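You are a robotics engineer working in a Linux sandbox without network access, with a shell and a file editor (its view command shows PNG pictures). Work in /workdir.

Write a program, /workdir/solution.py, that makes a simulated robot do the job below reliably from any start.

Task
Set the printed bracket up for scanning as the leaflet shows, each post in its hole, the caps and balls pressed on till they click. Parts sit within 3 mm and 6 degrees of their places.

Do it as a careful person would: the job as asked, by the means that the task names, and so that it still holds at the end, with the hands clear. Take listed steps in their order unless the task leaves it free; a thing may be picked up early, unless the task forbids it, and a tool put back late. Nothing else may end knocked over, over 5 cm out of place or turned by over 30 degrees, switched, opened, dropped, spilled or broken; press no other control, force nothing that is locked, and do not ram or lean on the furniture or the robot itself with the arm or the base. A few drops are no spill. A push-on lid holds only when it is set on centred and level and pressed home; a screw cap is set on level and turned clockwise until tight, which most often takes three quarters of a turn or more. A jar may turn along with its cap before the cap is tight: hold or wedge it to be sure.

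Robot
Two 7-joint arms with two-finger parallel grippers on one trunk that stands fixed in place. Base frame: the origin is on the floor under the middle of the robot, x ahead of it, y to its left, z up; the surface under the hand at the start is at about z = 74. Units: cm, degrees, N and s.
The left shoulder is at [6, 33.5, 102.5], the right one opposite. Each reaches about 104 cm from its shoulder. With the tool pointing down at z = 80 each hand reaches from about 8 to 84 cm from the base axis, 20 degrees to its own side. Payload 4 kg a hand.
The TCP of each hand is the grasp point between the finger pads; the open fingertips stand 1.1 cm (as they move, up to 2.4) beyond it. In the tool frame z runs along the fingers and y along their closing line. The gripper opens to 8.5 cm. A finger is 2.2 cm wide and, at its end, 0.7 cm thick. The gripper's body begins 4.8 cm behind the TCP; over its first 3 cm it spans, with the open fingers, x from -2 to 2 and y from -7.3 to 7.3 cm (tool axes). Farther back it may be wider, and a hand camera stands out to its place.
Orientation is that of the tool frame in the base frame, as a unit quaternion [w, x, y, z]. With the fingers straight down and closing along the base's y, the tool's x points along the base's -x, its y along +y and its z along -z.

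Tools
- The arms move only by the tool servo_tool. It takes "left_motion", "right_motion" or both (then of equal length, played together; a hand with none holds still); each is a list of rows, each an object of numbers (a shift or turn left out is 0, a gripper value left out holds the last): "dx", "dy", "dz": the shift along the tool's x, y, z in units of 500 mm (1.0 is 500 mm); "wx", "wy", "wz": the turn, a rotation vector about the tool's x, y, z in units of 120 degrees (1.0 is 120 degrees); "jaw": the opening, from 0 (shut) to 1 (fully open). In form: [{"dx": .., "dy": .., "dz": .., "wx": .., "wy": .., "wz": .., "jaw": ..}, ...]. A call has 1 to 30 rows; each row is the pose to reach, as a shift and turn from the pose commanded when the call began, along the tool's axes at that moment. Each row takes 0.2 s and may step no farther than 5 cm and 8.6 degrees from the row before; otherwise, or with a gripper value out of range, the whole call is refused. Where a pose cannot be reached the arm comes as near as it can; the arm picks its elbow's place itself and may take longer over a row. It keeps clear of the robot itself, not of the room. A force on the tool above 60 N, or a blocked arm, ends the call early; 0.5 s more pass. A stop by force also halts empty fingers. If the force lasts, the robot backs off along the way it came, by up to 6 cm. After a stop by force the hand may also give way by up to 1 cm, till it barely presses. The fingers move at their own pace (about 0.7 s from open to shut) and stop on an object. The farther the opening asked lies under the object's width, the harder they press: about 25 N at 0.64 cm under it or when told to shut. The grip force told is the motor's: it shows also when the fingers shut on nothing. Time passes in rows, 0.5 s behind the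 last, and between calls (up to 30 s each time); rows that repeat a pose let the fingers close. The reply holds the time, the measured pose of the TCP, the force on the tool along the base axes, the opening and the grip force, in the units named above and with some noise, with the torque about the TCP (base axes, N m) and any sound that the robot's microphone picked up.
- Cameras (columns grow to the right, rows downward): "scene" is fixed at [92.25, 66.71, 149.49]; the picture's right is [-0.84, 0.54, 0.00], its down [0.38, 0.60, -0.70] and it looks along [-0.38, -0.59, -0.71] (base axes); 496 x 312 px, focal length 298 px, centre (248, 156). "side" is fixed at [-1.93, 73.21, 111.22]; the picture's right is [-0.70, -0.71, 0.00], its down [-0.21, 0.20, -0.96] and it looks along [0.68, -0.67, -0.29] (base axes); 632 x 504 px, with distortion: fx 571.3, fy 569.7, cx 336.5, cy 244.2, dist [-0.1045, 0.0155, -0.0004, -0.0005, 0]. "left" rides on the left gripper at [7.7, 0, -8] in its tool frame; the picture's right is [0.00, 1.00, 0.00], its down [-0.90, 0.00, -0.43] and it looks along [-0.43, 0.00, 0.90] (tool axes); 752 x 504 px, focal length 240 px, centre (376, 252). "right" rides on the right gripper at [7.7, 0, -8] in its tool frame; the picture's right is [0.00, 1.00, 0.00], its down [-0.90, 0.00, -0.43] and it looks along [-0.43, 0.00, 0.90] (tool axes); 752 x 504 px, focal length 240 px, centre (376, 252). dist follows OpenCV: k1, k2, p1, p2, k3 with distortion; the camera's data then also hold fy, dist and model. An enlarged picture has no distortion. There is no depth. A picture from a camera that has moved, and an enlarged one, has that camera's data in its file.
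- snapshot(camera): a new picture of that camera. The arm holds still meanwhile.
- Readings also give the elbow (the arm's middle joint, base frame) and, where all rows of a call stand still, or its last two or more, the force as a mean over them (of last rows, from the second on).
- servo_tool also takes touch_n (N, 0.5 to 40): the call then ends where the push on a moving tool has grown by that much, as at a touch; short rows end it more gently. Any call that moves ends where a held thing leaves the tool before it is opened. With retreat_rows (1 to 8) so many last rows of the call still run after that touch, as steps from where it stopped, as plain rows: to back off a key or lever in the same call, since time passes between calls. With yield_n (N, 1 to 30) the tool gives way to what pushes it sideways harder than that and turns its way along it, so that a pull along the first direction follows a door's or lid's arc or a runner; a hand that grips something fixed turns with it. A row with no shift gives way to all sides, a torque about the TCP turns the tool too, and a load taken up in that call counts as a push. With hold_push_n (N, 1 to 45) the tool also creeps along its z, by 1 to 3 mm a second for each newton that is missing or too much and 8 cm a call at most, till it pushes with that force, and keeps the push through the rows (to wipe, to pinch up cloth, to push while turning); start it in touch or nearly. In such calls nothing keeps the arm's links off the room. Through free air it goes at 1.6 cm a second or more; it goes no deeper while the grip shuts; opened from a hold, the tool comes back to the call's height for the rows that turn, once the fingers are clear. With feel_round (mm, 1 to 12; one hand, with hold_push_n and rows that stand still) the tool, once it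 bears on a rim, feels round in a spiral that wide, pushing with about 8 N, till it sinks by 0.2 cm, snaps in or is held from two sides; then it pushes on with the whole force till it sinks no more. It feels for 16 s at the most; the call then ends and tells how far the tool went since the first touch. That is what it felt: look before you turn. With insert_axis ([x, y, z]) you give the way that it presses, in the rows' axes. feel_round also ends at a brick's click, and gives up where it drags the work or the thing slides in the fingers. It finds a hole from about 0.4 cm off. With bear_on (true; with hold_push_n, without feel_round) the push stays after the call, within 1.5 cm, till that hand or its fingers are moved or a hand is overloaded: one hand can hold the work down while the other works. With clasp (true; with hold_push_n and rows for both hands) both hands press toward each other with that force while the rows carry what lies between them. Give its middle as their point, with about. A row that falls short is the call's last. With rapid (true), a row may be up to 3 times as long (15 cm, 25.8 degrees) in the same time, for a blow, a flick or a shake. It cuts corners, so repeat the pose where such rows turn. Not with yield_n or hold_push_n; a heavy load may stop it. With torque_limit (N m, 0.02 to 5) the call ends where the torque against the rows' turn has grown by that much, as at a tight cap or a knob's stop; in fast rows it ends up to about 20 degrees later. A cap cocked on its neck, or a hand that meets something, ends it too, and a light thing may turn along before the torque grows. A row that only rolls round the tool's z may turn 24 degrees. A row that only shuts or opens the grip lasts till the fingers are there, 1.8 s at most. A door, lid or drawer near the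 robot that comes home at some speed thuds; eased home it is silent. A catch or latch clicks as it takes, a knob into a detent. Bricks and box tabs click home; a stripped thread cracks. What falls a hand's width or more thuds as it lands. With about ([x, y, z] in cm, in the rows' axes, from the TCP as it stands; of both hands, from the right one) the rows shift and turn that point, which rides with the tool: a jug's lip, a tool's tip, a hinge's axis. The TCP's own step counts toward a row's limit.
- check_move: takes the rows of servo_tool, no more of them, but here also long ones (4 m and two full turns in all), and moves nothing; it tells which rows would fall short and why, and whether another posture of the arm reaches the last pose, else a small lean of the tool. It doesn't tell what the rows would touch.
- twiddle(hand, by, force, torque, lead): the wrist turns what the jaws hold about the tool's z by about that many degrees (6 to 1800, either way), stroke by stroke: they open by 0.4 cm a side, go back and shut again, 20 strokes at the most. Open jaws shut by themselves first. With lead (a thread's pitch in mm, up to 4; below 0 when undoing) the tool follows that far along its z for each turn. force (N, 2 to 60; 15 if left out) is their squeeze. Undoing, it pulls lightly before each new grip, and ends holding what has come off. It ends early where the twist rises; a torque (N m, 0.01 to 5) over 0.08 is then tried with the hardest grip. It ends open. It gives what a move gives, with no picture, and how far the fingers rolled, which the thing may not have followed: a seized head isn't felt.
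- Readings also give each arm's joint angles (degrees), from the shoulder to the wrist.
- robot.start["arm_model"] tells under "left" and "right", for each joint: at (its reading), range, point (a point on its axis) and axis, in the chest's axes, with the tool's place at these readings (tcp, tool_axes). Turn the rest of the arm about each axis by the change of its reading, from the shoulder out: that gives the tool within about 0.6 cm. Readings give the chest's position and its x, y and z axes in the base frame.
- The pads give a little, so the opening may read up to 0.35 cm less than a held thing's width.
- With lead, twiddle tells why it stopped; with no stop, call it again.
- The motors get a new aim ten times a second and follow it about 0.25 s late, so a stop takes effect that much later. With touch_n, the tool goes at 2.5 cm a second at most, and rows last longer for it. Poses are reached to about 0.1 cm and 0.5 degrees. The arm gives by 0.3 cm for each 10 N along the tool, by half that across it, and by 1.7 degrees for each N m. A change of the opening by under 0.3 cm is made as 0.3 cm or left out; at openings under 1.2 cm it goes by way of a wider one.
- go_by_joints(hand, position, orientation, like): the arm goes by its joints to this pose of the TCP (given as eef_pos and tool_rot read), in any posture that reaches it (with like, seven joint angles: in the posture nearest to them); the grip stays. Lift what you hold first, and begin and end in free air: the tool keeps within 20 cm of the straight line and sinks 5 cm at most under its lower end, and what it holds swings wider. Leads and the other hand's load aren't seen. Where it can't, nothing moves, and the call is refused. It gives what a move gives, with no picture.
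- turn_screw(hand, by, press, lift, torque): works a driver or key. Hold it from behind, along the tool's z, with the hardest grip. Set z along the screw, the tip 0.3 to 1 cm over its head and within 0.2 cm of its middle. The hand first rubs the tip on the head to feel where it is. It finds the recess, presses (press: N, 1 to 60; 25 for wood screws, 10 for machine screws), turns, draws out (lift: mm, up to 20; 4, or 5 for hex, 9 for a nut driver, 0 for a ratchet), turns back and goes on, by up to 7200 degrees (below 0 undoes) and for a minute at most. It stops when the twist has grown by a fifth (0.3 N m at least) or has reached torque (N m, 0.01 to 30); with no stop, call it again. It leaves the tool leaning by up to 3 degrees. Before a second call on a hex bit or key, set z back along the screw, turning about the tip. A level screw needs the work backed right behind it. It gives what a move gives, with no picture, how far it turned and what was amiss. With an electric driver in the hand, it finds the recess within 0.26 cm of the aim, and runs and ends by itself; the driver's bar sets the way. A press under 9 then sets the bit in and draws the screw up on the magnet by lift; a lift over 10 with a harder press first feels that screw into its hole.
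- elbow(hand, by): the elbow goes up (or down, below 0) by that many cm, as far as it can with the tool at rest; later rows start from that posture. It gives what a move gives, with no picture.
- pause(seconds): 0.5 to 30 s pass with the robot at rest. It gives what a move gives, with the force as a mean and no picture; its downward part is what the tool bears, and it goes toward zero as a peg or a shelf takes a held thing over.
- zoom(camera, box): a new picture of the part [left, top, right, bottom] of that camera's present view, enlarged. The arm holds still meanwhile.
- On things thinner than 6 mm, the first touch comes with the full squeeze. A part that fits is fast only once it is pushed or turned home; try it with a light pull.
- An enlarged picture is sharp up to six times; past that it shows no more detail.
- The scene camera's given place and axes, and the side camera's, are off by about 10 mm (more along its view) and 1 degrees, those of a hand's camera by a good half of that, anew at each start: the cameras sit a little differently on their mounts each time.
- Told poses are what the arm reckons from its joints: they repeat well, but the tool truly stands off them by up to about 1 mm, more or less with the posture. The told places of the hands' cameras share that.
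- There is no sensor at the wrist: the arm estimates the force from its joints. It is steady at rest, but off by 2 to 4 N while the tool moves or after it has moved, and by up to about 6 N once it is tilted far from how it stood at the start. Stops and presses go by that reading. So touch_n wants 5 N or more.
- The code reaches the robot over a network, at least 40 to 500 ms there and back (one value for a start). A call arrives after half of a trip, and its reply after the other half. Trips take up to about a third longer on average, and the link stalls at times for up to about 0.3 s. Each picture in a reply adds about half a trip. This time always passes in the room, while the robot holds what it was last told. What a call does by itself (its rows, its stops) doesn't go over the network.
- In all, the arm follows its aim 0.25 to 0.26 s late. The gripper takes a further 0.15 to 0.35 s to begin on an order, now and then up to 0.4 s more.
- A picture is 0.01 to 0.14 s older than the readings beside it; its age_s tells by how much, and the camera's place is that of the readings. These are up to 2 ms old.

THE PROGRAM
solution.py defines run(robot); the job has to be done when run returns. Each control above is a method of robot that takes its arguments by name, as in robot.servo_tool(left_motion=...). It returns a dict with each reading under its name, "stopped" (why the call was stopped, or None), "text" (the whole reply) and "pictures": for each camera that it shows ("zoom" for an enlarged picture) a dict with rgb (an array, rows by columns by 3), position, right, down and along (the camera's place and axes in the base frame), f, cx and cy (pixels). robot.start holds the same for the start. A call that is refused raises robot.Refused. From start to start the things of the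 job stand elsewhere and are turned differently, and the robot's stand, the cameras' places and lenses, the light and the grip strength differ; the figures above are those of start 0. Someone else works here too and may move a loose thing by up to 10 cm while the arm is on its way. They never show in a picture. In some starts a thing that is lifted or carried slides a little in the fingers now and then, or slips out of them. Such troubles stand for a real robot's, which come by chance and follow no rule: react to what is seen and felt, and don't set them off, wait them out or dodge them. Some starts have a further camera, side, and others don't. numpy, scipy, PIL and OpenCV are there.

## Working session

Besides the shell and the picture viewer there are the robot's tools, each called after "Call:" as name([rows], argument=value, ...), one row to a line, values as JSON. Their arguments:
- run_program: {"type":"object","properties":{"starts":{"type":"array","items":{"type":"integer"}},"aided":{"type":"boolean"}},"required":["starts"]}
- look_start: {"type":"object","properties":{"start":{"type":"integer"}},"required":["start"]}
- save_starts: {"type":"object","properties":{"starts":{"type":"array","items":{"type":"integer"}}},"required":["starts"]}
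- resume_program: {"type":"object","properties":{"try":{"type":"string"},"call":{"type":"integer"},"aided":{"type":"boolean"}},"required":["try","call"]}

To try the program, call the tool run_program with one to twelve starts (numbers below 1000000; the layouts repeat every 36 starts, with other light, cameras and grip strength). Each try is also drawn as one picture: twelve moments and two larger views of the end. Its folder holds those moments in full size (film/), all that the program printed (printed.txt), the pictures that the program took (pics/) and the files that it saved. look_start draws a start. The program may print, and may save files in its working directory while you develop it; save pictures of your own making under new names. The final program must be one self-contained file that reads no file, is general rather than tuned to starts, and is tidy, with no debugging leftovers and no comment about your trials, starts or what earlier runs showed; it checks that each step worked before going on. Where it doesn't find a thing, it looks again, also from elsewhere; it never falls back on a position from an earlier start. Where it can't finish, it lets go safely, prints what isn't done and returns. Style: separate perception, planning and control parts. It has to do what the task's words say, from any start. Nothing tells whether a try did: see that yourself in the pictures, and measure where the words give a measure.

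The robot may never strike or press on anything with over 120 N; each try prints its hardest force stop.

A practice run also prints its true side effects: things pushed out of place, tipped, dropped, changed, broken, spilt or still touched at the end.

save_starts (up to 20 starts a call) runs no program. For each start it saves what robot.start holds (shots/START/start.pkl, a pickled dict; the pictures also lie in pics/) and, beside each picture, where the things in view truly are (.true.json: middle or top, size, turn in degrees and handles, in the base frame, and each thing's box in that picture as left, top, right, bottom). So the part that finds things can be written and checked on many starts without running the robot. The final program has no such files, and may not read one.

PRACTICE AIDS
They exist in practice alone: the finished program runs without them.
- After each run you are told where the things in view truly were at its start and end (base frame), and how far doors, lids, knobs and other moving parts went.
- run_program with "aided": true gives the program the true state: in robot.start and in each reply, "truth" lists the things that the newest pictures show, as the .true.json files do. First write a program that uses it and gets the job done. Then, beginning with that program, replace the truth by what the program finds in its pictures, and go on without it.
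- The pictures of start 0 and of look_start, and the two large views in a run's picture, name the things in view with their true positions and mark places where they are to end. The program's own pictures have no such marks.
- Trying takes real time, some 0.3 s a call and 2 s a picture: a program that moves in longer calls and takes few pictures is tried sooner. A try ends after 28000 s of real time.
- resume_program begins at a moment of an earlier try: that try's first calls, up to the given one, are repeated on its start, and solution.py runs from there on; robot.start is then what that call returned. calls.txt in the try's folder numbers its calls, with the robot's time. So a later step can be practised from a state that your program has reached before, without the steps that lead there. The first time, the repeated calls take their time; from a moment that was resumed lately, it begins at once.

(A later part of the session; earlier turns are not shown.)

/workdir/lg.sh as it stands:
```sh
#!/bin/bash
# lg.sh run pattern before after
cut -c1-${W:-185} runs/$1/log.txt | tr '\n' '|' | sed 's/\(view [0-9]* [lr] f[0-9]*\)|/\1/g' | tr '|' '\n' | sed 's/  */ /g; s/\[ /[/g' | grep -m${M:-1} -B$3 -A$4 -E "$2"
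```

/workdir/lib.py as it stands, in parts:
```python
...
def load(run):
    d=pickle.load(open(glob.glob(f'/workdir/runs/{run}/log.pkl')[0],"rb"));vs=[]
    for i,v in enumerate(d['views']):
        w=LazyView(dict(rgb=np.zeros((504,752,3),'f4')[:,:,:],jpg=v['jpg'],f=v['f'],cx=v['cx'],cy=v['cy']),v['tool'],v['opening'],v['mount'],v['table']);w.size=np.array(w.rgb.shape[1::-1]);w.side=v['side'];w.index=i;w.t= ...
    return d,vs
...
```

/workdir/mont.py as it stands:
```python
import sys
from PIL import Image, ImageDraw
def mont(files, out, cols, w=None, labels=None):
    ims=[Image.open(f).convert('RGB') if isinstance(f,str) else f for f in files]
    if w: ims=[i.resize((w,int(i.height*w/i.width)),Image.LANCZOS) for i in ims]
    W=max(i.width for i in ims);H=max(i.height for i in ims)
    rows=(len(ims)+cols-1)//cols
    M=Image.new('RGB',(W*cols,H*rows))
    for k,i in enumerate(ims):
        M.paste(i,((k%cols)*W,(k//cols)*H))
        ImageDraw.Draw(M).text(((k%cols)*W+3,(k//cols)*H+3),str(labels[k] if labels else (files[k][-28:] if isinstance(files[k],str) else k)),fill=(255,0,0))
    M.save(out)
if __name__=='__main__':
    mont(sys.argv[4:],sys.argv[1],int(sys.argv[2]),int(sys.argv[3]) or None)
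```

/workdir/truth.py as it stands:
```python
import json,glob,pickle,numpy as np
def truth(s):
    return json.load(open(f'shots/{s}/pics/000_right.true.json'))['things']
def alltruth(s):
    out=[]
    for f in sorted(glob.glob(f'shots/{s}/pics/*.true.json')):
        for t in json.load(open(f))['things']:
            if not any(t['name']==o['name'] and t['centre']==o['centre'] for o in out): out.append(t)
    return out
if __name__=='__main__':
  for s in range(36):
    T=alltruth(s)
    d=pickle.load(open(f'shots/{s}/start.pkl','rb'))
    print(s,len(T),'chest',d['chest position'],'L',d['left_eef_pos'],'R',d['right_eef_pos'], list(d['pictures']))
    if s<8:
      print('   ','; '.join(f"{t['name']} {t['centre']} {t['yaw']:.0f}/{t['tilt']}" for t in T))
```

```bash
cd /workdir && for s in 9 10 11 12 13 14; do echo "== $s"; grep -E "DROP|PRINT" runs/015_start$s/log.txt | cut -c1-120 | awk '{printf "%s; ", $0} END {print ""}' | sed 's/PRINT Setback: //g; s/dropped on purpose.; //g; s/  */ /g'; done
```

```text
== 9
 DROP rest post 3.8 [ 67.55 -11.61 84.91]; DROP rest post 3.8 [71.3 -2.36 85.3 ]; there is no way to take a rest post.; there is no way to take a rest post.; there is no way to take a rest post.; the rest post is not in the fingers.; PRINT FAILED 2 rest post; PRINT Not done: step 1, a rest post is not on its seat.; PRINT Not done: step 2, a clamp post is not on its seat.; PRINT Not done: step 2, a clamp post is not on its seat.; PRINT Not done: step 3, a bracket is not on its seat.; PRINT Not done: step 4, a strap is not on its seat.; PRINT Not done: step 5, a cap is not on its seat.; PRINT Not done: step 5, a cap is not on its seat.; PRINT Not done: step 6, a target drum is not on its seat.; PRINT Not done: step 7, a short stem is not on its seat.; PRINT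 Not done: step 7, a long stem is not on its seat.; PRINT Not done: step 7, a long stem is not on its seat.; PRINT Not done: step 8, a ball is not on its seat.; PRINT Not done: step 8, a ball is not on its seat.; PRINT Not done: step 8, a ball is not on its seat.; PRINT 2 of 16 parts are on their seats.; PRINT real 679; 
== 10
 DROP rest post 9.6 [55.39 -0. 84.96]; DROP rest post 13.7 [62.64 23.64 84.92]; there is no way to take a rest post.; there is no way to take a rest post.; there is no way to take a rest post.; there is no way to take a rest post.; PRINT FAILED 2 rest post; PRINT Not done: step 1, a rest post is not on its seat.; PRINT Not done: step 2, a clamp post is not on its seat.; PRINT Not done: step 2, a clamp post is not on its seat.; PRINT Not done: step 3, a bracket is not on its seat.; PRINT Not done: step 4, a strap is not on its seat.; PRINT Not done: step 5, a cap is not on its seat.; PRINT Not done: step 5, a cap is not on its seat.; PRINT Not done: step 6, a target drum is not on its seat.; PRINT Not done: step 7, a short stem is not on its seat.; PRINT Not done: step 7, a long stem is not on its seat.; PRINT Not done: step 7, a long stem is not on its seat.; PRINT Not done: step 8, a ball is not on its seat.; PRINT Not done: step 8, a ball is not on its seat.; PRINT Not done: step 8, a ball is not on its seat.; PRINT 2 of 16 parts are on their seats.; PRINT real 573; 
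== 11
 DROP rest post 10.1 [61.27 10.38 87.45]; the rest post is not in the fingers.; DROP rest post 5.7 [53.43 2.01 85.35]; DROP rest post 2.8 [53.25 -5.51 85.4 ]; DROP clamp post 10.3 [56.78 6.18 84.96]; the clamp post is not in the fingers.; DROP clamp post 11.4 [54.38 6.49 85.48]; the clamp post is not in the fingers.; DROP bracket 1.8 [55.17 1.97 87.08]; the bracket is not between the fingers.; DROP strap 6.4 [49.53 -8.71 88.26]; the strap is not between the fingers.; the strap is not in the fingers.; the strap is not in the fingers.; PRINT FAILED 6 strap; PRINT Not done: step 4, a strap is not on its seat.; PRINT Not done: step 5, a cap is not on its seat.; PRINT Not done: step 5, a cap is not on its seat.; PRINT Not done: step 6, a target drum is not on its seat.; PRINT Not done: step 7, a short stem is not on its seat.; PRINT Not done: step 7, a long stem is not on its seat.; PRINT Not done: step 7, a long stem is not on its seat.; PRINT Not done: step 8, a ball is not on its seat.; PRINT Not done: step 8, a ball is not on its seat.; PRINT Not done: step 8, a ball is not on its seat.; PRINT 6 of 16 parts are on their seats.; PRINT real 1580; 
== 12
 DROP rest post 3.7 [72.15 1.4 85.41]; DROP rest post 13.6 [64.62 12.48 84.99]; DROP rest post 13.5 [56.85 -0.32 85.24]; DROP clamp post 11.8 [64.05 -2.86 85.29]; DROP clamp post 3.3 [60.41 -3.84 86.03]; DROP bracket 3.1 [69.17 0.57 89.16]; DROP strap 7.6 [ 62.28 -10.71 85.05]; the strap does not stand on its seat.; DROP cap 5.1 [68.76 -5.77 85.56]; there is no way to take a cap.; there is no way to take a cap.; there is no way to take a cap.; there is no way to take a cap.; PRINT FAILED 8 cap; DROP target drum 11.2 [ 59.39 -16.43 84.85]; DROP short stem 4.4 [73.29 -1.3 88.14]; DROP long stem 9.4 [56.38 -7.28 87.75]; DROP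 long stem 10.2 [ 65.18 -10.62 87.98]; there is no way to take a long stem.; there is no way to take a long stem.; there is no way to take a long stem.; PRINT FAILED 12 long stem; DROP ball 9.6 [66.87 0.86 87.59]; DROP ball 12.8 [47.52 -0.79 90.18]; PRINT Not done: step 5, a cap is not on its seat.; PRINT Not done: step 7, a long stem is not on its seat.; PRINT Not done: step 8, a ball is not on its seat.; PRINT 13 of 16 parts are on their seats.; PRINT real 3087; 
== 13
 DROP rest post 13.9 [46.15 0.32 84.9 ]; DROP rest post 1.1 [48.63 -7.56 85.65]; DROP rest post 8.7 [49.65 -7.58 85.43]; DROP clamp post 5.3 [58.28 -8.96 85. ]; DROP clamp post 0.2 [ 46.44 -13.36 86.11]; the clamp post does not stand on its seat.; DROP bracket 2.1 [52.92 -8.44 89.22]; DROP strap 7.2 [ 62.71 -10.26 88.35]; DROP cap 0.8 [ 56.77 -12.25 85.38]; the cap did not go into its seat.; the cap did not go into its seat.; the cap does not stay where it was seen.; the cap did not go into its seat.; PRINT FAILED 8 cap; DROP target drum 8.9 [ 52.65 -16.01 87.82]; there is no way to take a target drum.; there is no way to take a target drum.; there is no way to take a target drum.; PRINT FAILED 9 target drum; DROP short stem 12.6 [ 59.31 -13.88 88. ]; DROP long stem 0.1 [44.04 -8.34 90.25]; DROP long stem 6.0 [ 56.41 -17.54 92.92]; there is no way to take a long stem.; there is no way to take a long stem.; there is no way to take a long stem.; PRINT FAILED 12 long stem; DROP ball 10.7 [ 59.82 -11.6 87.6 ]; DROP ball 0.8 [44.9 -9.79 90.45]; there is no way to take a ball.; the ball does not stand on its seat.; PRINT Not done: step 5, a cap is not on its seat.; PRINT Not done: step 6, a target drum is not on its seat.; PRINT Not done: step 7, a long stem is not on its seat.; PRINT Not done: step 8, a ball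 is not on its seat.; PRINT 12 of 16 parts are on their seats.; PRINT real 3174; 
== 14
 DROP rest post 5.4 [61.33 -8.85 84.94]; DROP rest post 0.0 [ 64.32 -14.05 85.28]; DROP rest post 1.7 [72.6 -9.07 85.42]; DROP clamp post 6.4 [63.54 -2.97 85. ]; DROP clamp post 11.4 [61.36 -8.3 86.1 ]; DROP bracket 11.9 [67.18 0.68 88.81]; the bracket does not show in the fingers.; the bracket is not in the fingers.; DROP strap 3.7 [68.13 -9.31 86.23]; the strap is not between the fingers.; the strap is not between the fingers.; DROP cap 5.8 [65.43 -4.82 85.13]; DROP cap 0.9 [ 68.96 -12.84 87.36]; there is no way to take a cap.; there is no way to take a cap.; there is no way to take a cap.; PRINT FAILED 8 cap; DROP target drum 5.0 [ 72.01 -22.26 85.01]; the target drum is not between the fingers.; the target drum is not between the fingers.; the target drum is not between the fingers.; PRINT FAILED 9 target drum; DROP short stem 9.5 [ 61.33 -11.61 88.24]; DROP long stem 11.5 [ 57.99 -27.42 87.76]; DROP long stem 9.2 [65.64 2.37 87.92]; there is no way to take a long stem.; there is no way to take a long stem.; there is no way to take a long stem.; PRINT FAILED 12 long stem; DROP ball 5.7 [ 58.69 -10.13 87.63]; DROP ball 10.3 [ 53.57 -15.06 90.06]; PRINT Not done: step 5, a cap is not on its seat.; PRINT Not done: step 6, a target drum is not on its seat.; PRINT Not done: step 7, a long stem is not on its seat.; PRINT Not done: step 8, a ball is not on its seat.; PRINT 12 of 16 parts are on their seats.; PRINT real 2879; 
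```

```bash
cd /workdir && ./lg.sh 015_start9 "no way to take" 25 3 | tail -30; echo; ./lg.sh 015_start10 "no way to take" 12 3; cat dbg.py
```

```text
 t232 l n4 at[37.03 -1.83 79.78] e[-0.03 -0.03 -0.02] r0.4 w2.16 g30.6 F[-0.6, 0.7, -0.7]
 t237 l n24 at[70.65 -1.9 82.01] e[0.01 0.09 -0.11] r0.3 w2.16 g30.4 F[-0.3, -0.1, -1.2]
 view 35 l f240 refind hole plate [68.87 -8. 76.03] [-0.01 0.01 0.03] rot[0. 0. -0.01] merit0.85/0.85
 view 36 l f923 in hand rest post [0.01 0.01 -0.01] rot[-0.3 0.03 -0.1 ] sup0.81/0.68/0.81/0.81/0.81
 plate [-0.02 0. -0.01] rot[-0.02 -0.02 -0.01] sup0.99
 t240 l n3 at[70.64 -2.01 80.49] e[0.03 -0.04 0.06] r0.3 w2.16 g30.7 F[0.2, -0.2, -2.7]
 t243 l n15 {'touch_n': 14.0} at[70.64 -1.98 78.93] e[0.29 -0.14 1.44] r0.4 w2.16 g31.0 F[-0.6, 1.1, -0.1] stopped in row 14 : TOUCH
 view 37 l f860 in hand rest post [0. 0. -0.02] rot[0.08 -0.46 -0.2 ] sup0.74/0.65/0.75/0.76/0.76
 plate [-0. 0. 0.01] rot[-0. -0.01 -0.03] sup0.99
 t245 l n4 at[70.66 -1.97 78.94] e[0.02 0.01 0.01] r0.5 w3.15 g0.0 F[0.2, 0.6, -1.5]
 t247 l n6 at[70.64 -1.99 85.89] e[-0.02 -0.02 -0.05] r0.1 w3.15 g0.2 F[-0.5, 1.1, -4.8]
 view 38 l f1311 plate [-0.02 0. 0. ] rot[-0. 0. -0.03] sup0.59
 on seat rest post [0.04 0.02 0.02] rot[-0.17 -0.14 0. ] sup0.93/0.94
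SEAT 2 rest post #0 real 433
 t253 l n25 at[37.85 51.89 102.07] e[-0.15 -0.11 0.07] r0.4 w3.15 g0.0 F[0.9, -1.6, -3.0]
 t264 r n44 at[61.19 -6.35 98.03] e[-0.02 -0.03 0.03] r0.2 w8.52 g0.0 F[0.3, -1.0, 2.3]
 view 39 r f240 found rest post[66.2 16. 75.1]/90 missing []
 way left cost10.3 tilt43 at[64.81 14.57 77.33] open3.1 STOPOVER
 t280 r n24 at[37.98 -51.99 101.85] e[-0.02 0.01 -0.15] r0.3 w8.52 g0.1 F[2.1, -0.7, 1.3]
 t286 l n25 at[64.85 14.65 84.35] e[0.04 0.08 0.02] r0.4 w3.15 g0.1 F[-1.1, 2.3, 1.0]
 view 40 l f240 refind rest post [66.19 16.03 75.1 ] [-0.06 -0.09 -0. ] rot[-0. 0. -1.11] merit0.74/0.74
 view 41 l f1262 refind rest post [66.13 15.94 75.1 ] [-0.01 -0. -0. ] rot[0. 0. -0.42] merit0.82/0.82
 way None
 t300 l n46 at[65.61 16.06 97.96] e[-0.03 -0.01 -0.04] r0.6 w8.52 g0.1 F[-0.6, 1.6, -0.1]
 view 42 l f240 refind rest post [66.12 15.93 75.1 ] [-0.01 0.02 -0. ] rot[0. 0. -0.81] merit0.66/0.67
PRINT Setback: there is no way to take a rest post.
SEAT 2 rest post #1 real 516
 view 43 l f240 way left cost10.5 tilt43 at[64.67 14.56 77.33] open3.1 STOPOVER
 t322 l n47 at[64.66 14.55 84.25] e[-0.01 -0.01 -0.08] r0.3 w3.12 g0.1 F[-0.3, -1.6, 1.2]

 t257 r n15 {'touch_n': 14.0} at[62.79 11.61 78.81] e[0.24 0.19 1.49] r0.5 w2.16 g25.7 F[2.5, 0.6, 4.6] stopped in row 15 : TOUCH
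 view 41 r f808 in hand rest post [-0. 0.01 -0.01] rot[-0.36 -1.11 -0.49] sup0.85/0.72/0.85/0.83/0.83
 plate [-0. 0.01 0.04] rot[0.02 0.01 0.02] sup0.98
 t260 r n4 at[62.79 11.62 78.82] e[0. 0.01 0.01] r0.6 w3.05 g0.0 F[3.0, 1.5, 3.2]
 t262 r n6 at[62.72 11.59 85.75] e[-0.07 -0.03 -0.07] r0.0 w3.05 g0.0 F[0.3, -0.1, 2.7]
 view 42 r f1229 plate [-0.05 0.03 0. ] rot[0.01 0. -0.06] sup0.58
 on seat rest post [0.01 0.03 0.01] rot[0.22 0.17 -0.03] sup0.92/0.92
SEAT 2 rest post #0 real 487
 way None
 t270 r n27 at[38.08 -52.03 102.04] e[0.08 -0.03 0.04] r0.3 w3.05 g0.0 F[1.8, 1.2, -2.9]
 t281 l n44 at[48.65 1.44 98.02] e[0.06 0.09 0.02] r0.5 w8.51 g0.1 F[0.4, 2.1, -1.3]
 view 43 l f240 refind rest post [48.59 1.35 75.1 ] [-0.05 -0.03 -0. ] rot[-0. -0. 0.13] merit0.66/0.66
PRINT Setback: there is no way to take a rest post.
SEAT 2 rest post #1 real 514
 view 44 l f240 way None
 t284 l n4 at[48.56 1.4 98.05] e[0.01 0.08 0.05] r0.0 w8.51 g0.0 F[0.5, 1.6, -1.2]
from PIL import Image
from mont import mont
def overlay(view,things,blockers=(),crop=True,k=1):
    im=cv2.resize((255*(view.rgb/255)**.8).astype('u1'),None,fx=k,fy=k,interpolation=cv2.INTER_CUBIC);allp=[]
    for t in things:
        e=visible_edges(t,view,[b for b in [*blockers,*view.hand] if b is not t],spacing=5)
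        if not len(e.points): continue
        px=view.project(apply(t.frame,e.points));g,w=match_edges(view,e,t.frame,2)
        ok=(w>.3)&(np.abs(g-(px*e.normals).sum(1))<1.3);allp.append(px)
        for p,o in zip(px,ok): cv2.circle(im,tuple(np.round(((p+.5)*k-.5)*16).astype(int)),14,(0,255,0) if o else (255,0,255),-1,cv2.LINE_AA,4)
    if crop and allp:
        p=np.concatenate(allp)*k;a=np.maximum(p.min(0)-25,0).astype(int);b=(p.max(0)+25).astype(int);im=im[a[1]:b[1],a[0]:b[0]]
    return Image.fromarray(np.ascontiguousarray(im))
```

```bash
cd /workdir && cat > t.py <<'E'
from lib import *
from dbg import mont
ims=[]
for r in ['015_start9','015_start10','015_start11','015_start12','015_start13','015_start14']:
    d,vs=load(r)
    # last wide+zoom views
    z=[v for v in vs if v.focal>250][-1]
    ims.append(Image.fromarray((255*(z.rgb/255)**.8).astype('u1')))
mont(ims,'v/a.png',3,620,labels=list(range(9,15)))
E
python t.py; ls runs/015_start9
```

```text
calls.txt
film
film.png
log.pkl
log.txt
pics
printed.txt
solution.py
```

View /workdir/v/a.png

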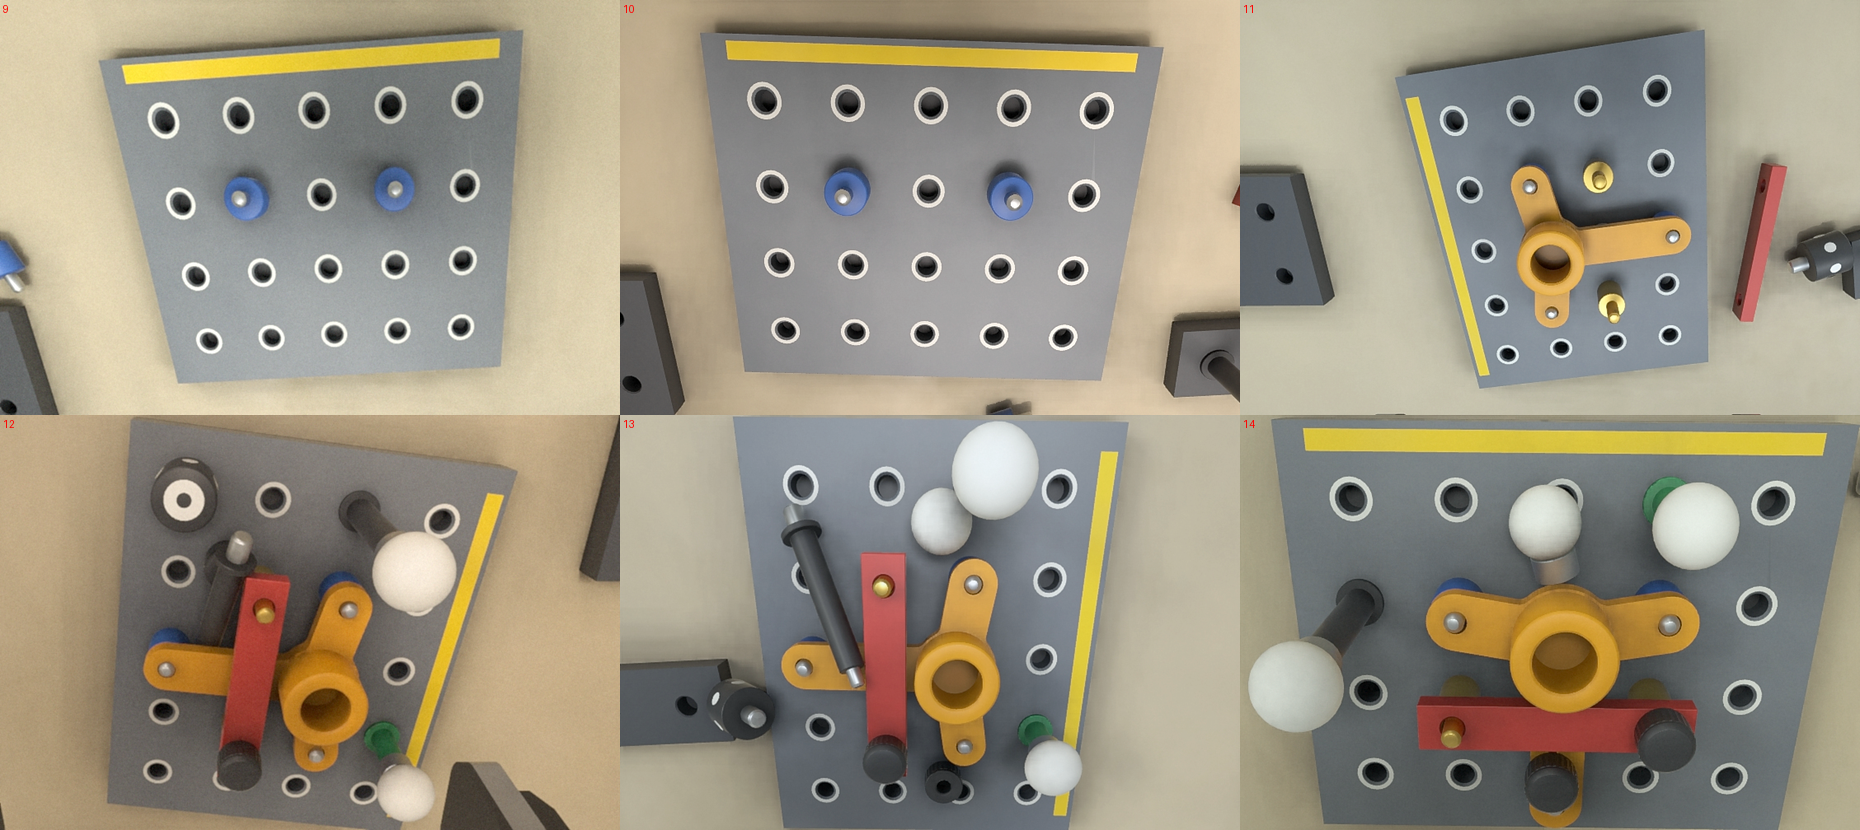

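```bash
cd /workdir && for r in runs/01[0-4]*; do n=$(grep -c LOST $r/log.txt); echo "== $r $n"; grep -B3 -A0 LOST $r/log.txt | cut -c1-150 | sed 's/  */ /g'; done 2>&1 | head -120
```

```text
== runs/010_start0 0
== runs/010_start1 0
== runs/010_start2 0
== runs/011_start0 0
== runs/011_start1 0
== runs/011_start2 0
== runs/011_start3 0
== runs/011_start4 0
== runs/011_start5 0
== runs/012_start0 0
== runs/012_start3 0
== runs/012_start4 0
== runs/012_start6 0
== runs/013_start36 0
== runs/013_start39 0
== runs/013_start40 0
== runs/013_start43 0
== runs/013_start44 1
 view 31 r f1150
 refind rest post [41.05 0.05 75.1 ] [-0.05 0.05 0.03] rot[ 0. 0. -0.03] merit0.84/0.84
 t194 r n4 at[41.93 -1.51 76.81] e[ 0.02 -0.01 0.01] r0.0 w2.16 g30.9 F[-1.3, -1.2, 1.2]
 LOST [41.96, -1.43, 79.84] 0.0 stopped in row 4 (right hand): the held thing left the tool; the commanded pose is now the measured one 
== runs/013_start57 1
 refind rest post [69.46 33.09 76.1 ] [ 0.03 -0.01 -0.01] rot[0. 0. 0.] merit0.83/0.83
 t152 l n4 at[69.53 33.11 77.92] e[0.01 0. 0.05] r0.0 w2.19 g25.5 F[1.1, 0.0, 2.7]
 t153 l n4 at[69.52 33.16 80.86] e[-0.01 0.05 -0.06] r0.0 w2.19 g26.0 F[1.8, 0.2, -1.5]
 LOST [60.72, -5.41, 82.12] 0.0 stopped in row 18 (left hand): the held thing left the tool; the commanded pose is now the measured one 
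== runs/014_start37 1
 refind ball [ 84.66 -33.79 75.42] [ 0.01 -0. 0.01] rot[-0. 0. -0.16] merit0.49/0.22
 t571 r n4 at[ 83.96 -33.68 77.22] e[-0.01 0. 0. ] r0.0 w2.75 g41.0 F[-1.6, 1.5, 1.7]
 t572 r n4 at[ 83.9 -33.66 80.19] e[-0.06 0.02 -0.03] r0.3 w2.75 g40.4 F[-1.2, 2.2, -0.3]
 LOST [46.6, -6.15, 84.65] 0.0 stopped in row 30 (right hand): the held thing left the tool; the commanded pose is now the measured one 
== runs/014_start38 1
 refind rest post [63.33 40.6 76.1 ] [0.04 0.01 0.01] rot[0. 0. 0.] merit0.88/0.88
 t164 l n4 at[63.57 40.5 78.1 ] e[0.01 0. 0.02] r0.6 w2.16 g26.8 F[-2.0, 1.0, -0.5]
 t166 l n4 at[63.54 40.51 81.12] e[-0.03 0.01 0.02] r0.2 w2.16 g26.9 F[0.3, 0.0, -2.0]
 LOST [39.33, 5.42, 85.14] 0.0 stopped in row 17 (left hand): the held thing left the tool; the commanded pose is now the measured one 
== runs/014_start41 0
== runs/014_start53 1
 refind strap [39.93 -2.35 74.52] [0.01 0.03 0.01] rot[ 0. 0. -0.02] merit0.84/0.84
 t391 l n4 at[43.57 -0.16 76.71] e[0. 0. 0.02] r0.2 w2.01 g31.8 F[1.0, 1.3, 1.1]
 t393 l n4 at[43.58 -0.2 79.7 ] e[ 0.01 -0.04 -0.01] r0.1 w2.01 g32.1 F[0.4, 1.3, -0.6]
 LOST [59.18, 2.68, 86.2] 0.0 stopped in row 13 (left hand): the held thing left the tool; the commanded pose is now the measured one 
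== runs/014_start56 0
== runs/014_start65 2
 refind ball [ 33.92 -35.09 75.41] [ 0.01 0.01 -0.01] rot[-0. 0. 0.11] merit0.45/0.18
 t696 r n4 at[ 34.06 -34.95 76.77] e[ 0. -0.01 0.02] r0.0 w2.76 g33.8 F[-0.8, 0.4, 0.4]
 t698 r n4 at[ 34.12 -34.96 79.82] e[ 0.06 -0.01 0.05] r0.1 w2.76 g33.9 F[-0.9, -0.8, -4.2]
 LOST [37.99, 11.63, 83.91] 0.0 stopped in row 18 (right hand): the held thing left the tool; the commanded pose is now the measured one 
--
 view 141 r f806
 refind ball [31.41 14.86 75.39] [-0. -0. -0.] rot[ 0. 0. -0.2] merit0.73/0.73
 t750 r n4 at[31.97 15.02 76.81] e[0. 0. 0.] r0.0 w2.68 g33.6 F[-0.4, 0.4, -1.9]
 LOST [31.98, 15.06, 79.81] 0.0 stopped in row 4 (right hand): the held thing left the tool; the commanded pose is now the measured one 
```

```bash
cd /workdir && for s in 11 12 13 14; do echo "== $s"; grep -A14 FAILED runs/015_start$s/log.txt | grep -E "FAILED|view .* f[0-9]*" | grep -v f240 | tr '\n' ' ' | sed 's/  */ /g'; echo; done; W=140 ./lg.sh 015_start13 "DROP cap" 0 45 | grep -E "view|PRINT|found|way" ; W=150 ./lg.sh 015_start14 "DROP target" 0 50 | grep -E "view|PRINT|found|way"
```

```text
== 11
PRINT FAILED 6 strap view 146 r f548 view 148 r f630 view 150 r f546 
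== 12
PRINT FAILED 8 cap view 138 r f644 view 140 r f672 view 142 r f445 PRINT FAILED 12 long stem view 220 r f645 view 222 r f674 view 224 r f444 
== 13
PRINT FAILED 8 cap view 171 r f550 view 173 r f648 PRINT FAILED 9 target drum view 188 r f551 view 190 r f648 view 192 r f553 PRINT FAILED 12 long stem view 228 r f551 view 230 r f651 view 232 r f550 
== 14
PRINT FAILED 8 cap view 161 r f716 view 163 r f573 view 165 r f598 PRINT FAILED 9 target drum view 208 r f715 view 210 r f573 view 212 r f595 PRINT FAILED 12 long stem view 252 r f722 view 254 r f574 view 256 r f602 
PRINT Setback: dropped on purpose.
 view 117 l f240 view 118 l f1439 plate [-0.13 -0.08 0.06] rot[0. -0.01 0. ] sup0.72
 found cap[59.6 -9.5 76.8]/0 missing []
 way left cost0.4 tilt0 at[52.57 32.08 76.69] open4.0 
 view 119 l f240 refind cap [52.57 32.08 74.8 ] [-0. -0.09 -0. ] rot[0. 0. 0.] merit0.83/0.83
 view 120 l f1442 refind cap [52.57 31.99 74.8 ] [-0. 0.01 -0. ] rot[0. 0. 0.] merit0.84/0.84
 view 121 l f1120 refind cap [52.57 31.99 74.8 ] [-0.04 0.02 0. ] rot[0. 0. 0.] merit0.83/0.83
 view 122 l f240 refind hole plate [52.44 -10.53 76.02] [-0.15 -0.05 0.04] rot[0. -0. -0.01] merit0.92/0.92
 view 123 l f743 in hand cap [0.01 0. 0.01] rot[-0.06 0.29 -0.07] sup0.98/0.88/0.86/0.85/0.83
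 view 124 l f1238 plate [0.04 -0.02 0.03] rot[-0. -0.01 -0. ] sup0.72
 way right cost1.6 tilt10 at[59.82 -9.47 78.88] open4.0 
 view 125 r f240 refind cap [59.6 -9.47 76.82] [-0.03 -0.03 0. ] rot[0. 0. 0.] merit0.41/0.39
 view 126 r f1442 refind cap [59.57 -9.5 76.82] [0.02 -0.01 0. ] rot[0. 0. 0.] merit0.38/0.24
 view 127 r f1013 refind cap [59.59 -9.52 76.82] [-0.03 -0.06 0.01] rot[0. 0. 0.] merit0.40/0.35
 view 128 r f240 refind hole plate [52.29 -10.58 76.05] [0.1 0.09 -0.03] rot[-0. -0. -0.04] merit0.79/0.79
 view 129 r f625 in hand cap [0. -0. 0.01] rot[-0.04 -0.09 0.07] sup0.99/0.70/0.73/0.71/0.70
 view 130 r f717 in hand cap [-0. -0.01 -0.04] rot[0.01 -0.47 0.04] sup0.99/0.67/0.69/0.20/0.25
PRINT Setback: dropped on purpose.
 view 169 r f240 view 170 r f1380 plate [-0.03 -0.06 -0.01] rot[0.01 -0.02 0.07] sup0.91
 found short stem[69.3 -31.4 74.8]/97 target drum[67.2 -37.6 75.5]/90 missing []
 way right cost0.2 tilt0 at[67.73 -38.08 76.74] open4.8 STOPOVER
 view 171 r f240 refind target drum [67.18 -37.65 75.5 ] [-0.22 -0.66 0. ] rot[0. -0. -1.69] merit0.34/0.38
 view 172 r f1254 refind target drum [66.96 -38.3 75.5 ] GONE merit0.23/0.23
 view 173 r f240 found target drum[67.6 -38.9 75.5]/90 missing []
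 way right cost4.7 tilt45 at[67.24 -36.93 76.71] open4.8 
 view 174 r f240 refind target drum [67.61 -38.93 75.5 ] [-0.2 -0.01 0. ] rot[0. 0. -0.5] merit0.44/0.45
 view 175 r f1324 refind target drum [67.4 -38.94 75.5 ] GONE merit0.20/0.20
 view 176 r f240 found target drum[67.4 -39.1 75.5]/90 missing []
 way right cost5.8 tilt38 at[67.68 -37.27 76.8 ] open4.8 
 view 177 r f240 refind target drum [67.36 -39.14 75.5 ] [-0.05 0.33 -0. ] rot[0. 0. -3.01] merit0.46/0.49
 view 178 r f1051 refind target drum [67.3 -38.82 75.5 ] [-0.04 0.01 -0.01] rot[0. 0. -4.14] merit0.36/0.36
 view 179 r f910 refind target drum [67.27 -38.81 75.49] GONE merit0.23/0.23
PRINT Setback: the target drum is not between the fingers.
 view 180 r f240 found target drum[67. -38. 75.5]/90 missing []
 way right cost0.2 tilt0 at[67.61 -38.26 76.74] open4.8 STOPOVER
 view 181 r f240 refind target drum [66.95 -38.03 75.5 ] [-0.02 -0.42 0. ] rot[-0. -0. -1.89] merit0.38/0.39
 view 182 r f1257 refind target drum [66.93 -38.45 75.5 ] GONE merit0.21/0.21
 view 183 r f240 found target drum[67.5 -38.1 75.5]/90 missing []
 way right cost5.8 tilt30 at[67.2 -39.8 76.85] open4.8 
 view 184 r f240 refind target drum [67.5 -38.1 75.5] [-0.07 -0.06 -0. ] rot[0. -0. -4.78] merit0.52/0.50
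 view 185 r f1132 refind target drum [67.43 -38.16 75.5 ] GONE merit0.33/0.33
 view 186 r f240 found target drum[67.4 -38. 75.5]/90 missing []
 way right cost6.0 tilt30 at[67.76 -39.71 76.85] open4.8 
```

```bash
cd /workdir && cat > t.py <<'E'
from lib import *
ims=[];lab=[]
for r,idx in [('015_start13',[126,188,192]),('015_start14',[175,178,254]),('015_start12',[138,142]),('015_start11',[150])]:
    d,vs=load(r)
    for i in idx:
        ims.append(Image.fromarray((255*(vs[i].rgb/255)**.7).astype('u1')));lab.append(f'{r[-2:]}:{i}')
mont(ims,'v/a.png',3,560,labels=lab)
E
python t.py
```

```text
(no output)
```

View /workdir/v/a.png

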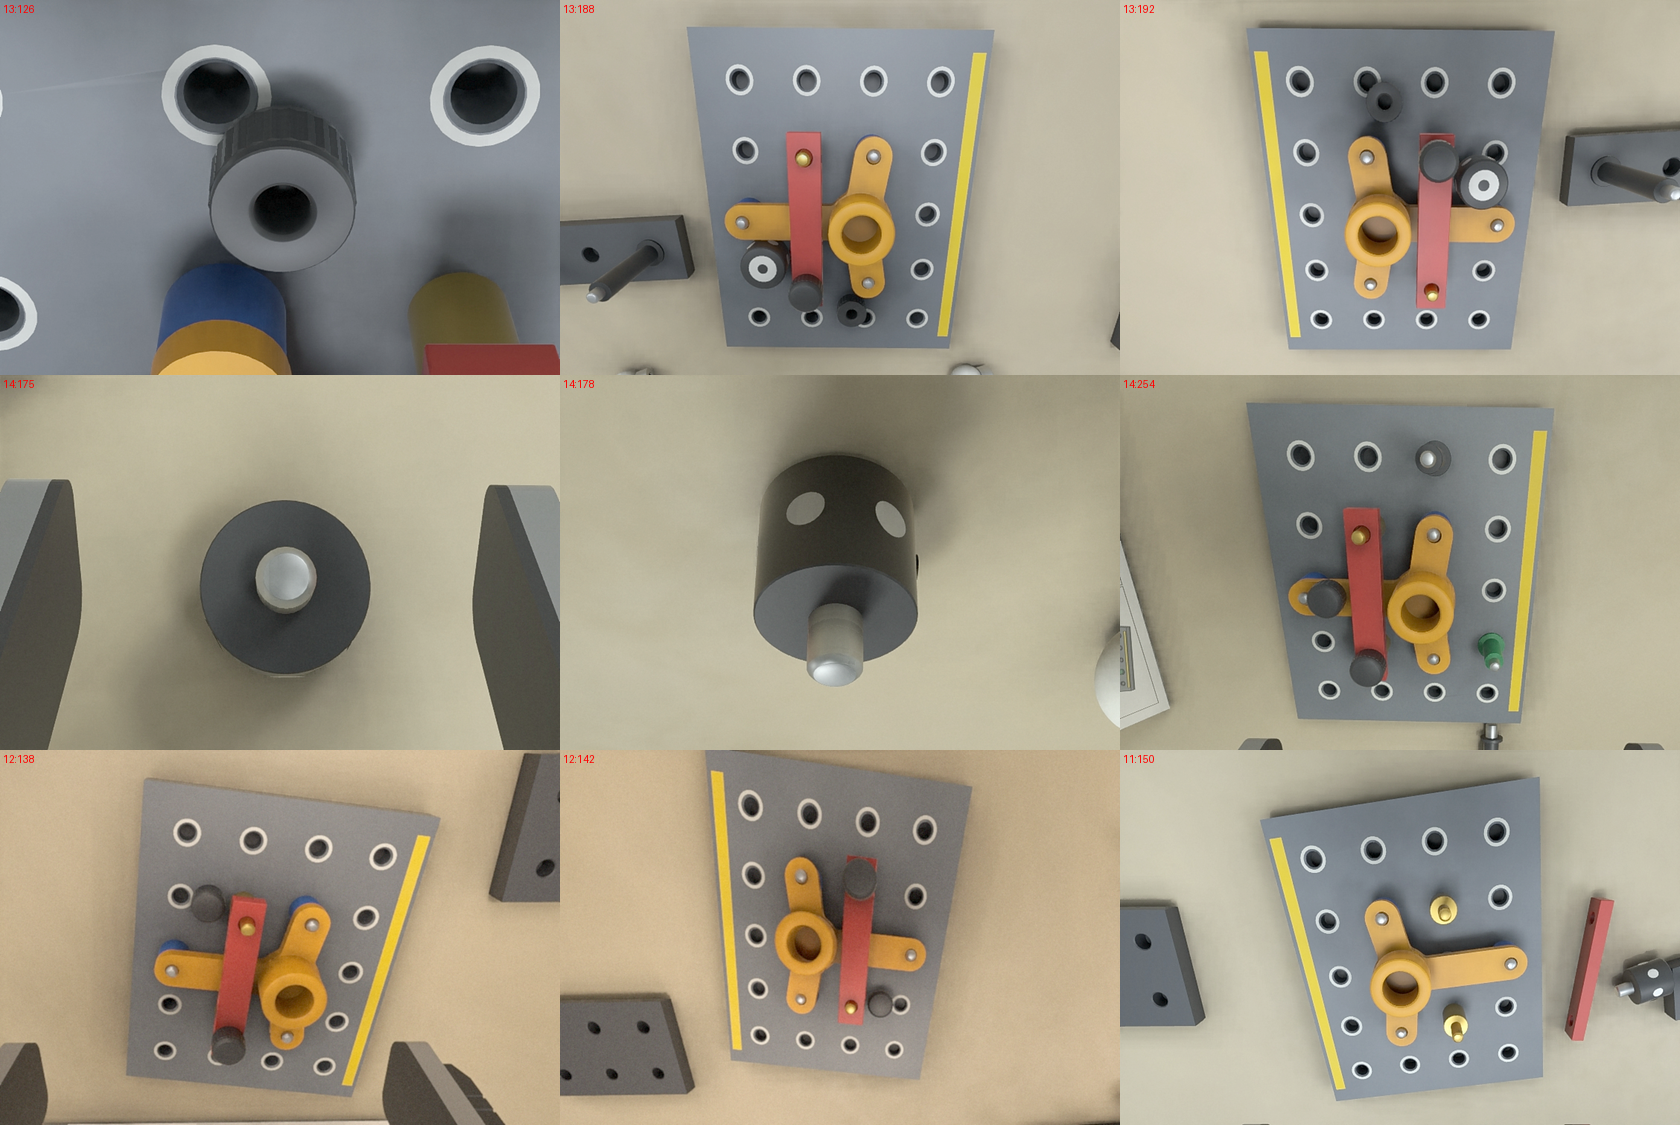

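```bash
cd /workdir && M=3 W=150 ./lg.sh 015_start11 "post is not in the fingers" 9 0; echo; M=1 W=150 ./lg.sh 015_start9 "post is not in the fingers" 9 0
```

```text
 t147 l n8 at[71.1 4.85 85.02] e[-0.01 0.05 -0.07] r0.6 w3.96 g0.0 F[0.6, 0.2, 0.0]
 view 24 l f240 refind rest post [71.3 4.69 76.1 ] [-0.07 0.04 0. ] rot[0. 0. 0.] merit0.81/0.81
 view 25 l f1442 refind rest post [71.24 4.73 76.1 ] [0.01 0. 0. ] rot[0. 0. 0.] merit0.93/0.93
 t148 l n2 at[71.03 4.85 83.63] e[-0.03 0.01 0.03] r0.3 w3.96 g0.0 F[1.9, 0.6, -0.8]
 t151 l n4 {'touch_n': 8.0} at[71.01 4.83 78.08] e[-0.05 -0.01 -0.02] r0.3 w3.96 g0.0 F[1.4, 0.4, 1.9]
 view 26 l f994 refind rest post [71.25 4.73 76.1 ] [-0.02 -0.02 0.01] rot[0. 0. 0.] merit0.81/0.81
 t154 l n4 at[71.02 4.83 78.11] e[0.01 0. 0.03] r0.0 w2.2 g23.8 F[1.3, 0.3, 2.2]
 LOST [71.05, 4.85, 81.19] 0.0 stopped in row 4 (left hand): the held thing left the tool; the commanded pose is now the measured one 
 t157 l n4 at[71.05 4.84 81.17] e[0. -0.01 -0.02] r0.0 w3.1 g0.0 F[1.8, 0.0, -0.3]
PRINT Setback: the rest post is not in the fingers.
--
 t481 l n19 at[63.95 19.25 84.99] e[0.07 0.06 -0.02] r0.5 w3.56 g0.0 F[0.0, 0.8, 0.3]
 view 71 l f240 refind clamp post [63.88 19.19 76.5 ] [-0.04 -0.03 -0. ] rot[0. 0. 0.] merit0.80/0.80
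 view 72 l f1375 refind clamp post [63.84 19.17 76.5 ] [-0.01 -0.01 0. ] rot[0. 0. 0.] merit0.89/0.89
 t483 l n2 at[63.84 19.16 83.53] e[0.01 0.01 0.02] r0.3 w3.56 g0.1 F[0.3, 0.9, 0.6]
 t486 l n4 {'touch_n': 8.0} at[63.79 19.12 77.96] e[-0.04 -0.03 -0.05] r0.3 w3.56 g0.1 F[1.8, -0.2, 1.2]
 view 73 l f695 refind clamp post [63.83 19.15 76.5 ] [-0.03 0.01 0.02] rot[0. 0. 0.] merit0.89/0.89
 t488 l n4 at[63.8 19.13 78.01] e[0.01 0.01 0.05] r0.0 w1.8 g23.9 F[2.1, -0.5, 0.3]
 LOST [63.87, 19.09, 81.0] 0.79 stopped in row 4 (left hand): the held thing left the tool; the commanded pose is now the measured one 
 t491 l n4 at[63.87 19.09 81. ] e[0. 0. 0.] r0.0 w2.66 g0.2 F[2.3, 0.1, -0.8]
PRINT Setback: the clamp post is not in the fingers.
--
 view 88 l f240 refind clamp post [54.75 14.5 74.89] [0.07 0.02 -0. ] rot[0. 0. -1.42] merit0.91/0.91
 view 89 l f1019 refind clamp post [54.82 14.52 74.89] [-0.01 0. 0. ] rot[-0. 0. 0.48] merit0.90/0.90
 t558 l n2 at[54.6 16.1 82.22] e[-0.02 0. -0.04] r0.2 w3.6 g0.1 F[2.9, 0.3, -0.3]
 t561 l n4 {'touch_n': 8.0} at[54.62 16.12 76.76] e[0. 0.02 -0. ] r0.3 w3.6 g0.0 F[2.4, -0.2, -0.5]
 view 90 l f652 refind clamp post [54.81 14.53 74.9 ] [0.01 0.04 0.01] rot[0. -0. -0.08] merit0.90/0.90
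 t563 l n4 at[54.62 16.13 76.76] e[0. 0.01 0. ] r0.0 w1.8 g23.7 F[2.6, -0.3, -0.5]
 t564 l n4 at[54.63 16.14 79.78] e[0.01 0.01 0.02] r0.0 w1.8 g24.0 F[2.8, 0.9, -2.6]
 LOST [54.52, 15.6, 86.2] 0.0 stopped in row 5 (left hand): the held thing left the tool; the commanded pose is now the measured one 
 t568 l n4 at[54.53 15.62 86.18] e[0.01 0.02 -0.02] r0.0 w2.66 g0.0 F[3.1, 0.3, -1.0]
PRINT Setback: the clamp post is not in the fingers.

 t359 l n47 at[64.67 14.54 84.35] e[-0.02 0.03 0.02] r0.3 w3.03 g0.0 F[1.2, 0.3, 0.6]
 view 50 l f240 refind rest post [66.15 15.89 75.09] [0.04 0.06 0. ] rot[-0. -0. 1.33] merit0.73/0.72
 view 51 l f1297 refind rest post [66.19 15.96 75.09] [0.03 -0. 0.01] rot[-0. -0. 0.09] merit0.81/0.81
 t361 l n2 at[64.85 14.5 82.79] e[0.06 -0.04 -0.05] r0.3 w3.03 g0.2 F[0.9, 0.9, 0.0]
 t364 l n4 {'touch_n': 8.0} at[64.74 14.61 77.35] e[-0.05 0.07 0.01] r0.3 w3.03 g0.1 F[0.3, 1.1, 1.9]
 view 52 l f1169 refind rest post [66.21 15.95 75.1 ] [-0.05 -0.03 0.01] rot[0. 0. -0.] merit0.58/0.58
 t366 l n4 at[64.76 14.62 77.35] e[0.02 0.01 0. ] r0.0 w2.07 g30.7 F[0.5, 0.4, 2.6]
 LOST [64.75, 14.57, 80.33] 0.0 stopped in row 4 (left hand): the held thing left the tool; the commanded pose is now the measured one 
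 t370 l n4 at[64.75 14.56 80.33] e[0. -0.01 0. ] r0.0 w3.09 g0.0 F[1.2, 0.6, -0.3]
PRINT Setback: the rest post is not in the fingers.
```

```bash
cd /workdir && cp -r src src_014 && sed -n 240,248p src/c_view.py && sed -n 1,30p src/d_search.py | head -50 && cat tplan.py
```

```text
        slopes = np.stack([(misses(state + 0.01 * step) - miss) / 0.01 for step in ones], 1)
        change = np.zeros(len(state))
        for tolerance in np.array([1, 0.5, 0.3, 0.2, 0.2]) * reach:
            trust = 0.5 * weight / (1 + ((miss + slopes @ change) / tolerance) ** 2) ** 2
            change = -np.linalg.solve(slopes.T @ (trust[:, None] * slopes) + ones, slopes.T @ (trust * miss) + state)
        state = state + change
        counted = np.where(np.isin(np.concatenate([item[1].materials for item in found]), ('any', 'steel')), 0.3, 1.0)
        support = np.sum(counted * (weight > 0.3) * (np.abs(miss + slopes @ change) < slack)) / (counted.sum() + 5)
    return Thing(thing.kind, place(state)), support


def outline_contrast(kind, frame, shifts, views, masks):
    """For each shift of the frame, how much the kind's colours start at its outlines, and how many points tell."""
    total, count = np.zeros((2, len(shifts)))
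    for view, mask in zip(views, masks):
        scale = view.scale(apply(frame, kind.heart))
        edges = visible_edges(Thing(kind, frame), view, spacing=max(3.0, 0.07 * kind.radius * scale), border=-200)
        edges = edges[~np.isin(edges.materials, ('any', 'ring'))]
        if len(edges.points):
            pixels = view.project(apply(frame, edges.points) + shifts[:, None])
            weight = sample(mask, pixels) * np.where(edges.materials == kind.material, 1.0, 0.5)
            offset = max(1.5, scale * np.clip(0.05 * kind.radius, 0.2, 0.45))
            total += np.sum(weight * contrast(view, edges, pixels, offset), axis=1)
            count += weight.sum(1)
    return total, count + 6


def outline_score(thing, views, masks):
    total, count = outline_contrast(thing.kind, thing.frame, np.zeros((1, 3)), views, masks)
    return max(total[0] / count[0], 0.0)


def grid_about(span, step):
    """Level shifts up to a span, which may differ along x and y."""
    ticks = [np.arange(-n, n + 1) * step for n in np.round(np.ones(2) * span / step)]
    return np.stack(np.meshgrid(*ticks, [0.0]), -1).reshape(-1, 3)


def best_nearby(thing, span, yaws, views, masks):
exec(open('lib.py').read())
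W=pickle.load(open('worlds.pkl','rb'))
for s in map(int,sys.argv[1:]):
    st,l=W[s];w=World([Thing(KINDS[n],f) for n,f in l]);P=Planner(st);out=[];t0=time.time()
    for seat in SEATS:
        if not w.all_of(seat.kind): out.append('-');continue
        for leg in range(3):
            t1=time.time();way=P.way_to_seat(seat,w)
            if not way:
                t=w.all_of(seat.kind)[0];out.append(f"[FAIL {seat.kind.name} {t.centre[:2].round()} {time.time()-t1:.0f}s]");break
            t=way.thing
            if way.stopover is None:
                if way.cost>2: out.append(f"{seat.kind.name.replace(' ','')[:5]}:{way.side[0]}{way.cost:.1f}/{angle_between(way.grasp[:3,2],-Z):.0f}")
                break
            c,tl=P.placing(way.side,t.kind,inverse(way.grasp)@t.frame,way.stopover,obstacle_points(w.without(t).things()))
            out.append(f"[STAGE {seat.kind.name} {t.centre[:2].round()} {way.side[0]}{way.cost:.1f}/{angle_between(way.grasp[:3,2],-Z):.0f} {time.time()-t1:.0f}s]");t.frame=tl@inverse(way.grasp)@t.frame
        w.loose.remove(t);w.seated.append(seat)
    print(s,f'{time.time()-t0:.0f}s',' '.join(out),flush=True)
```

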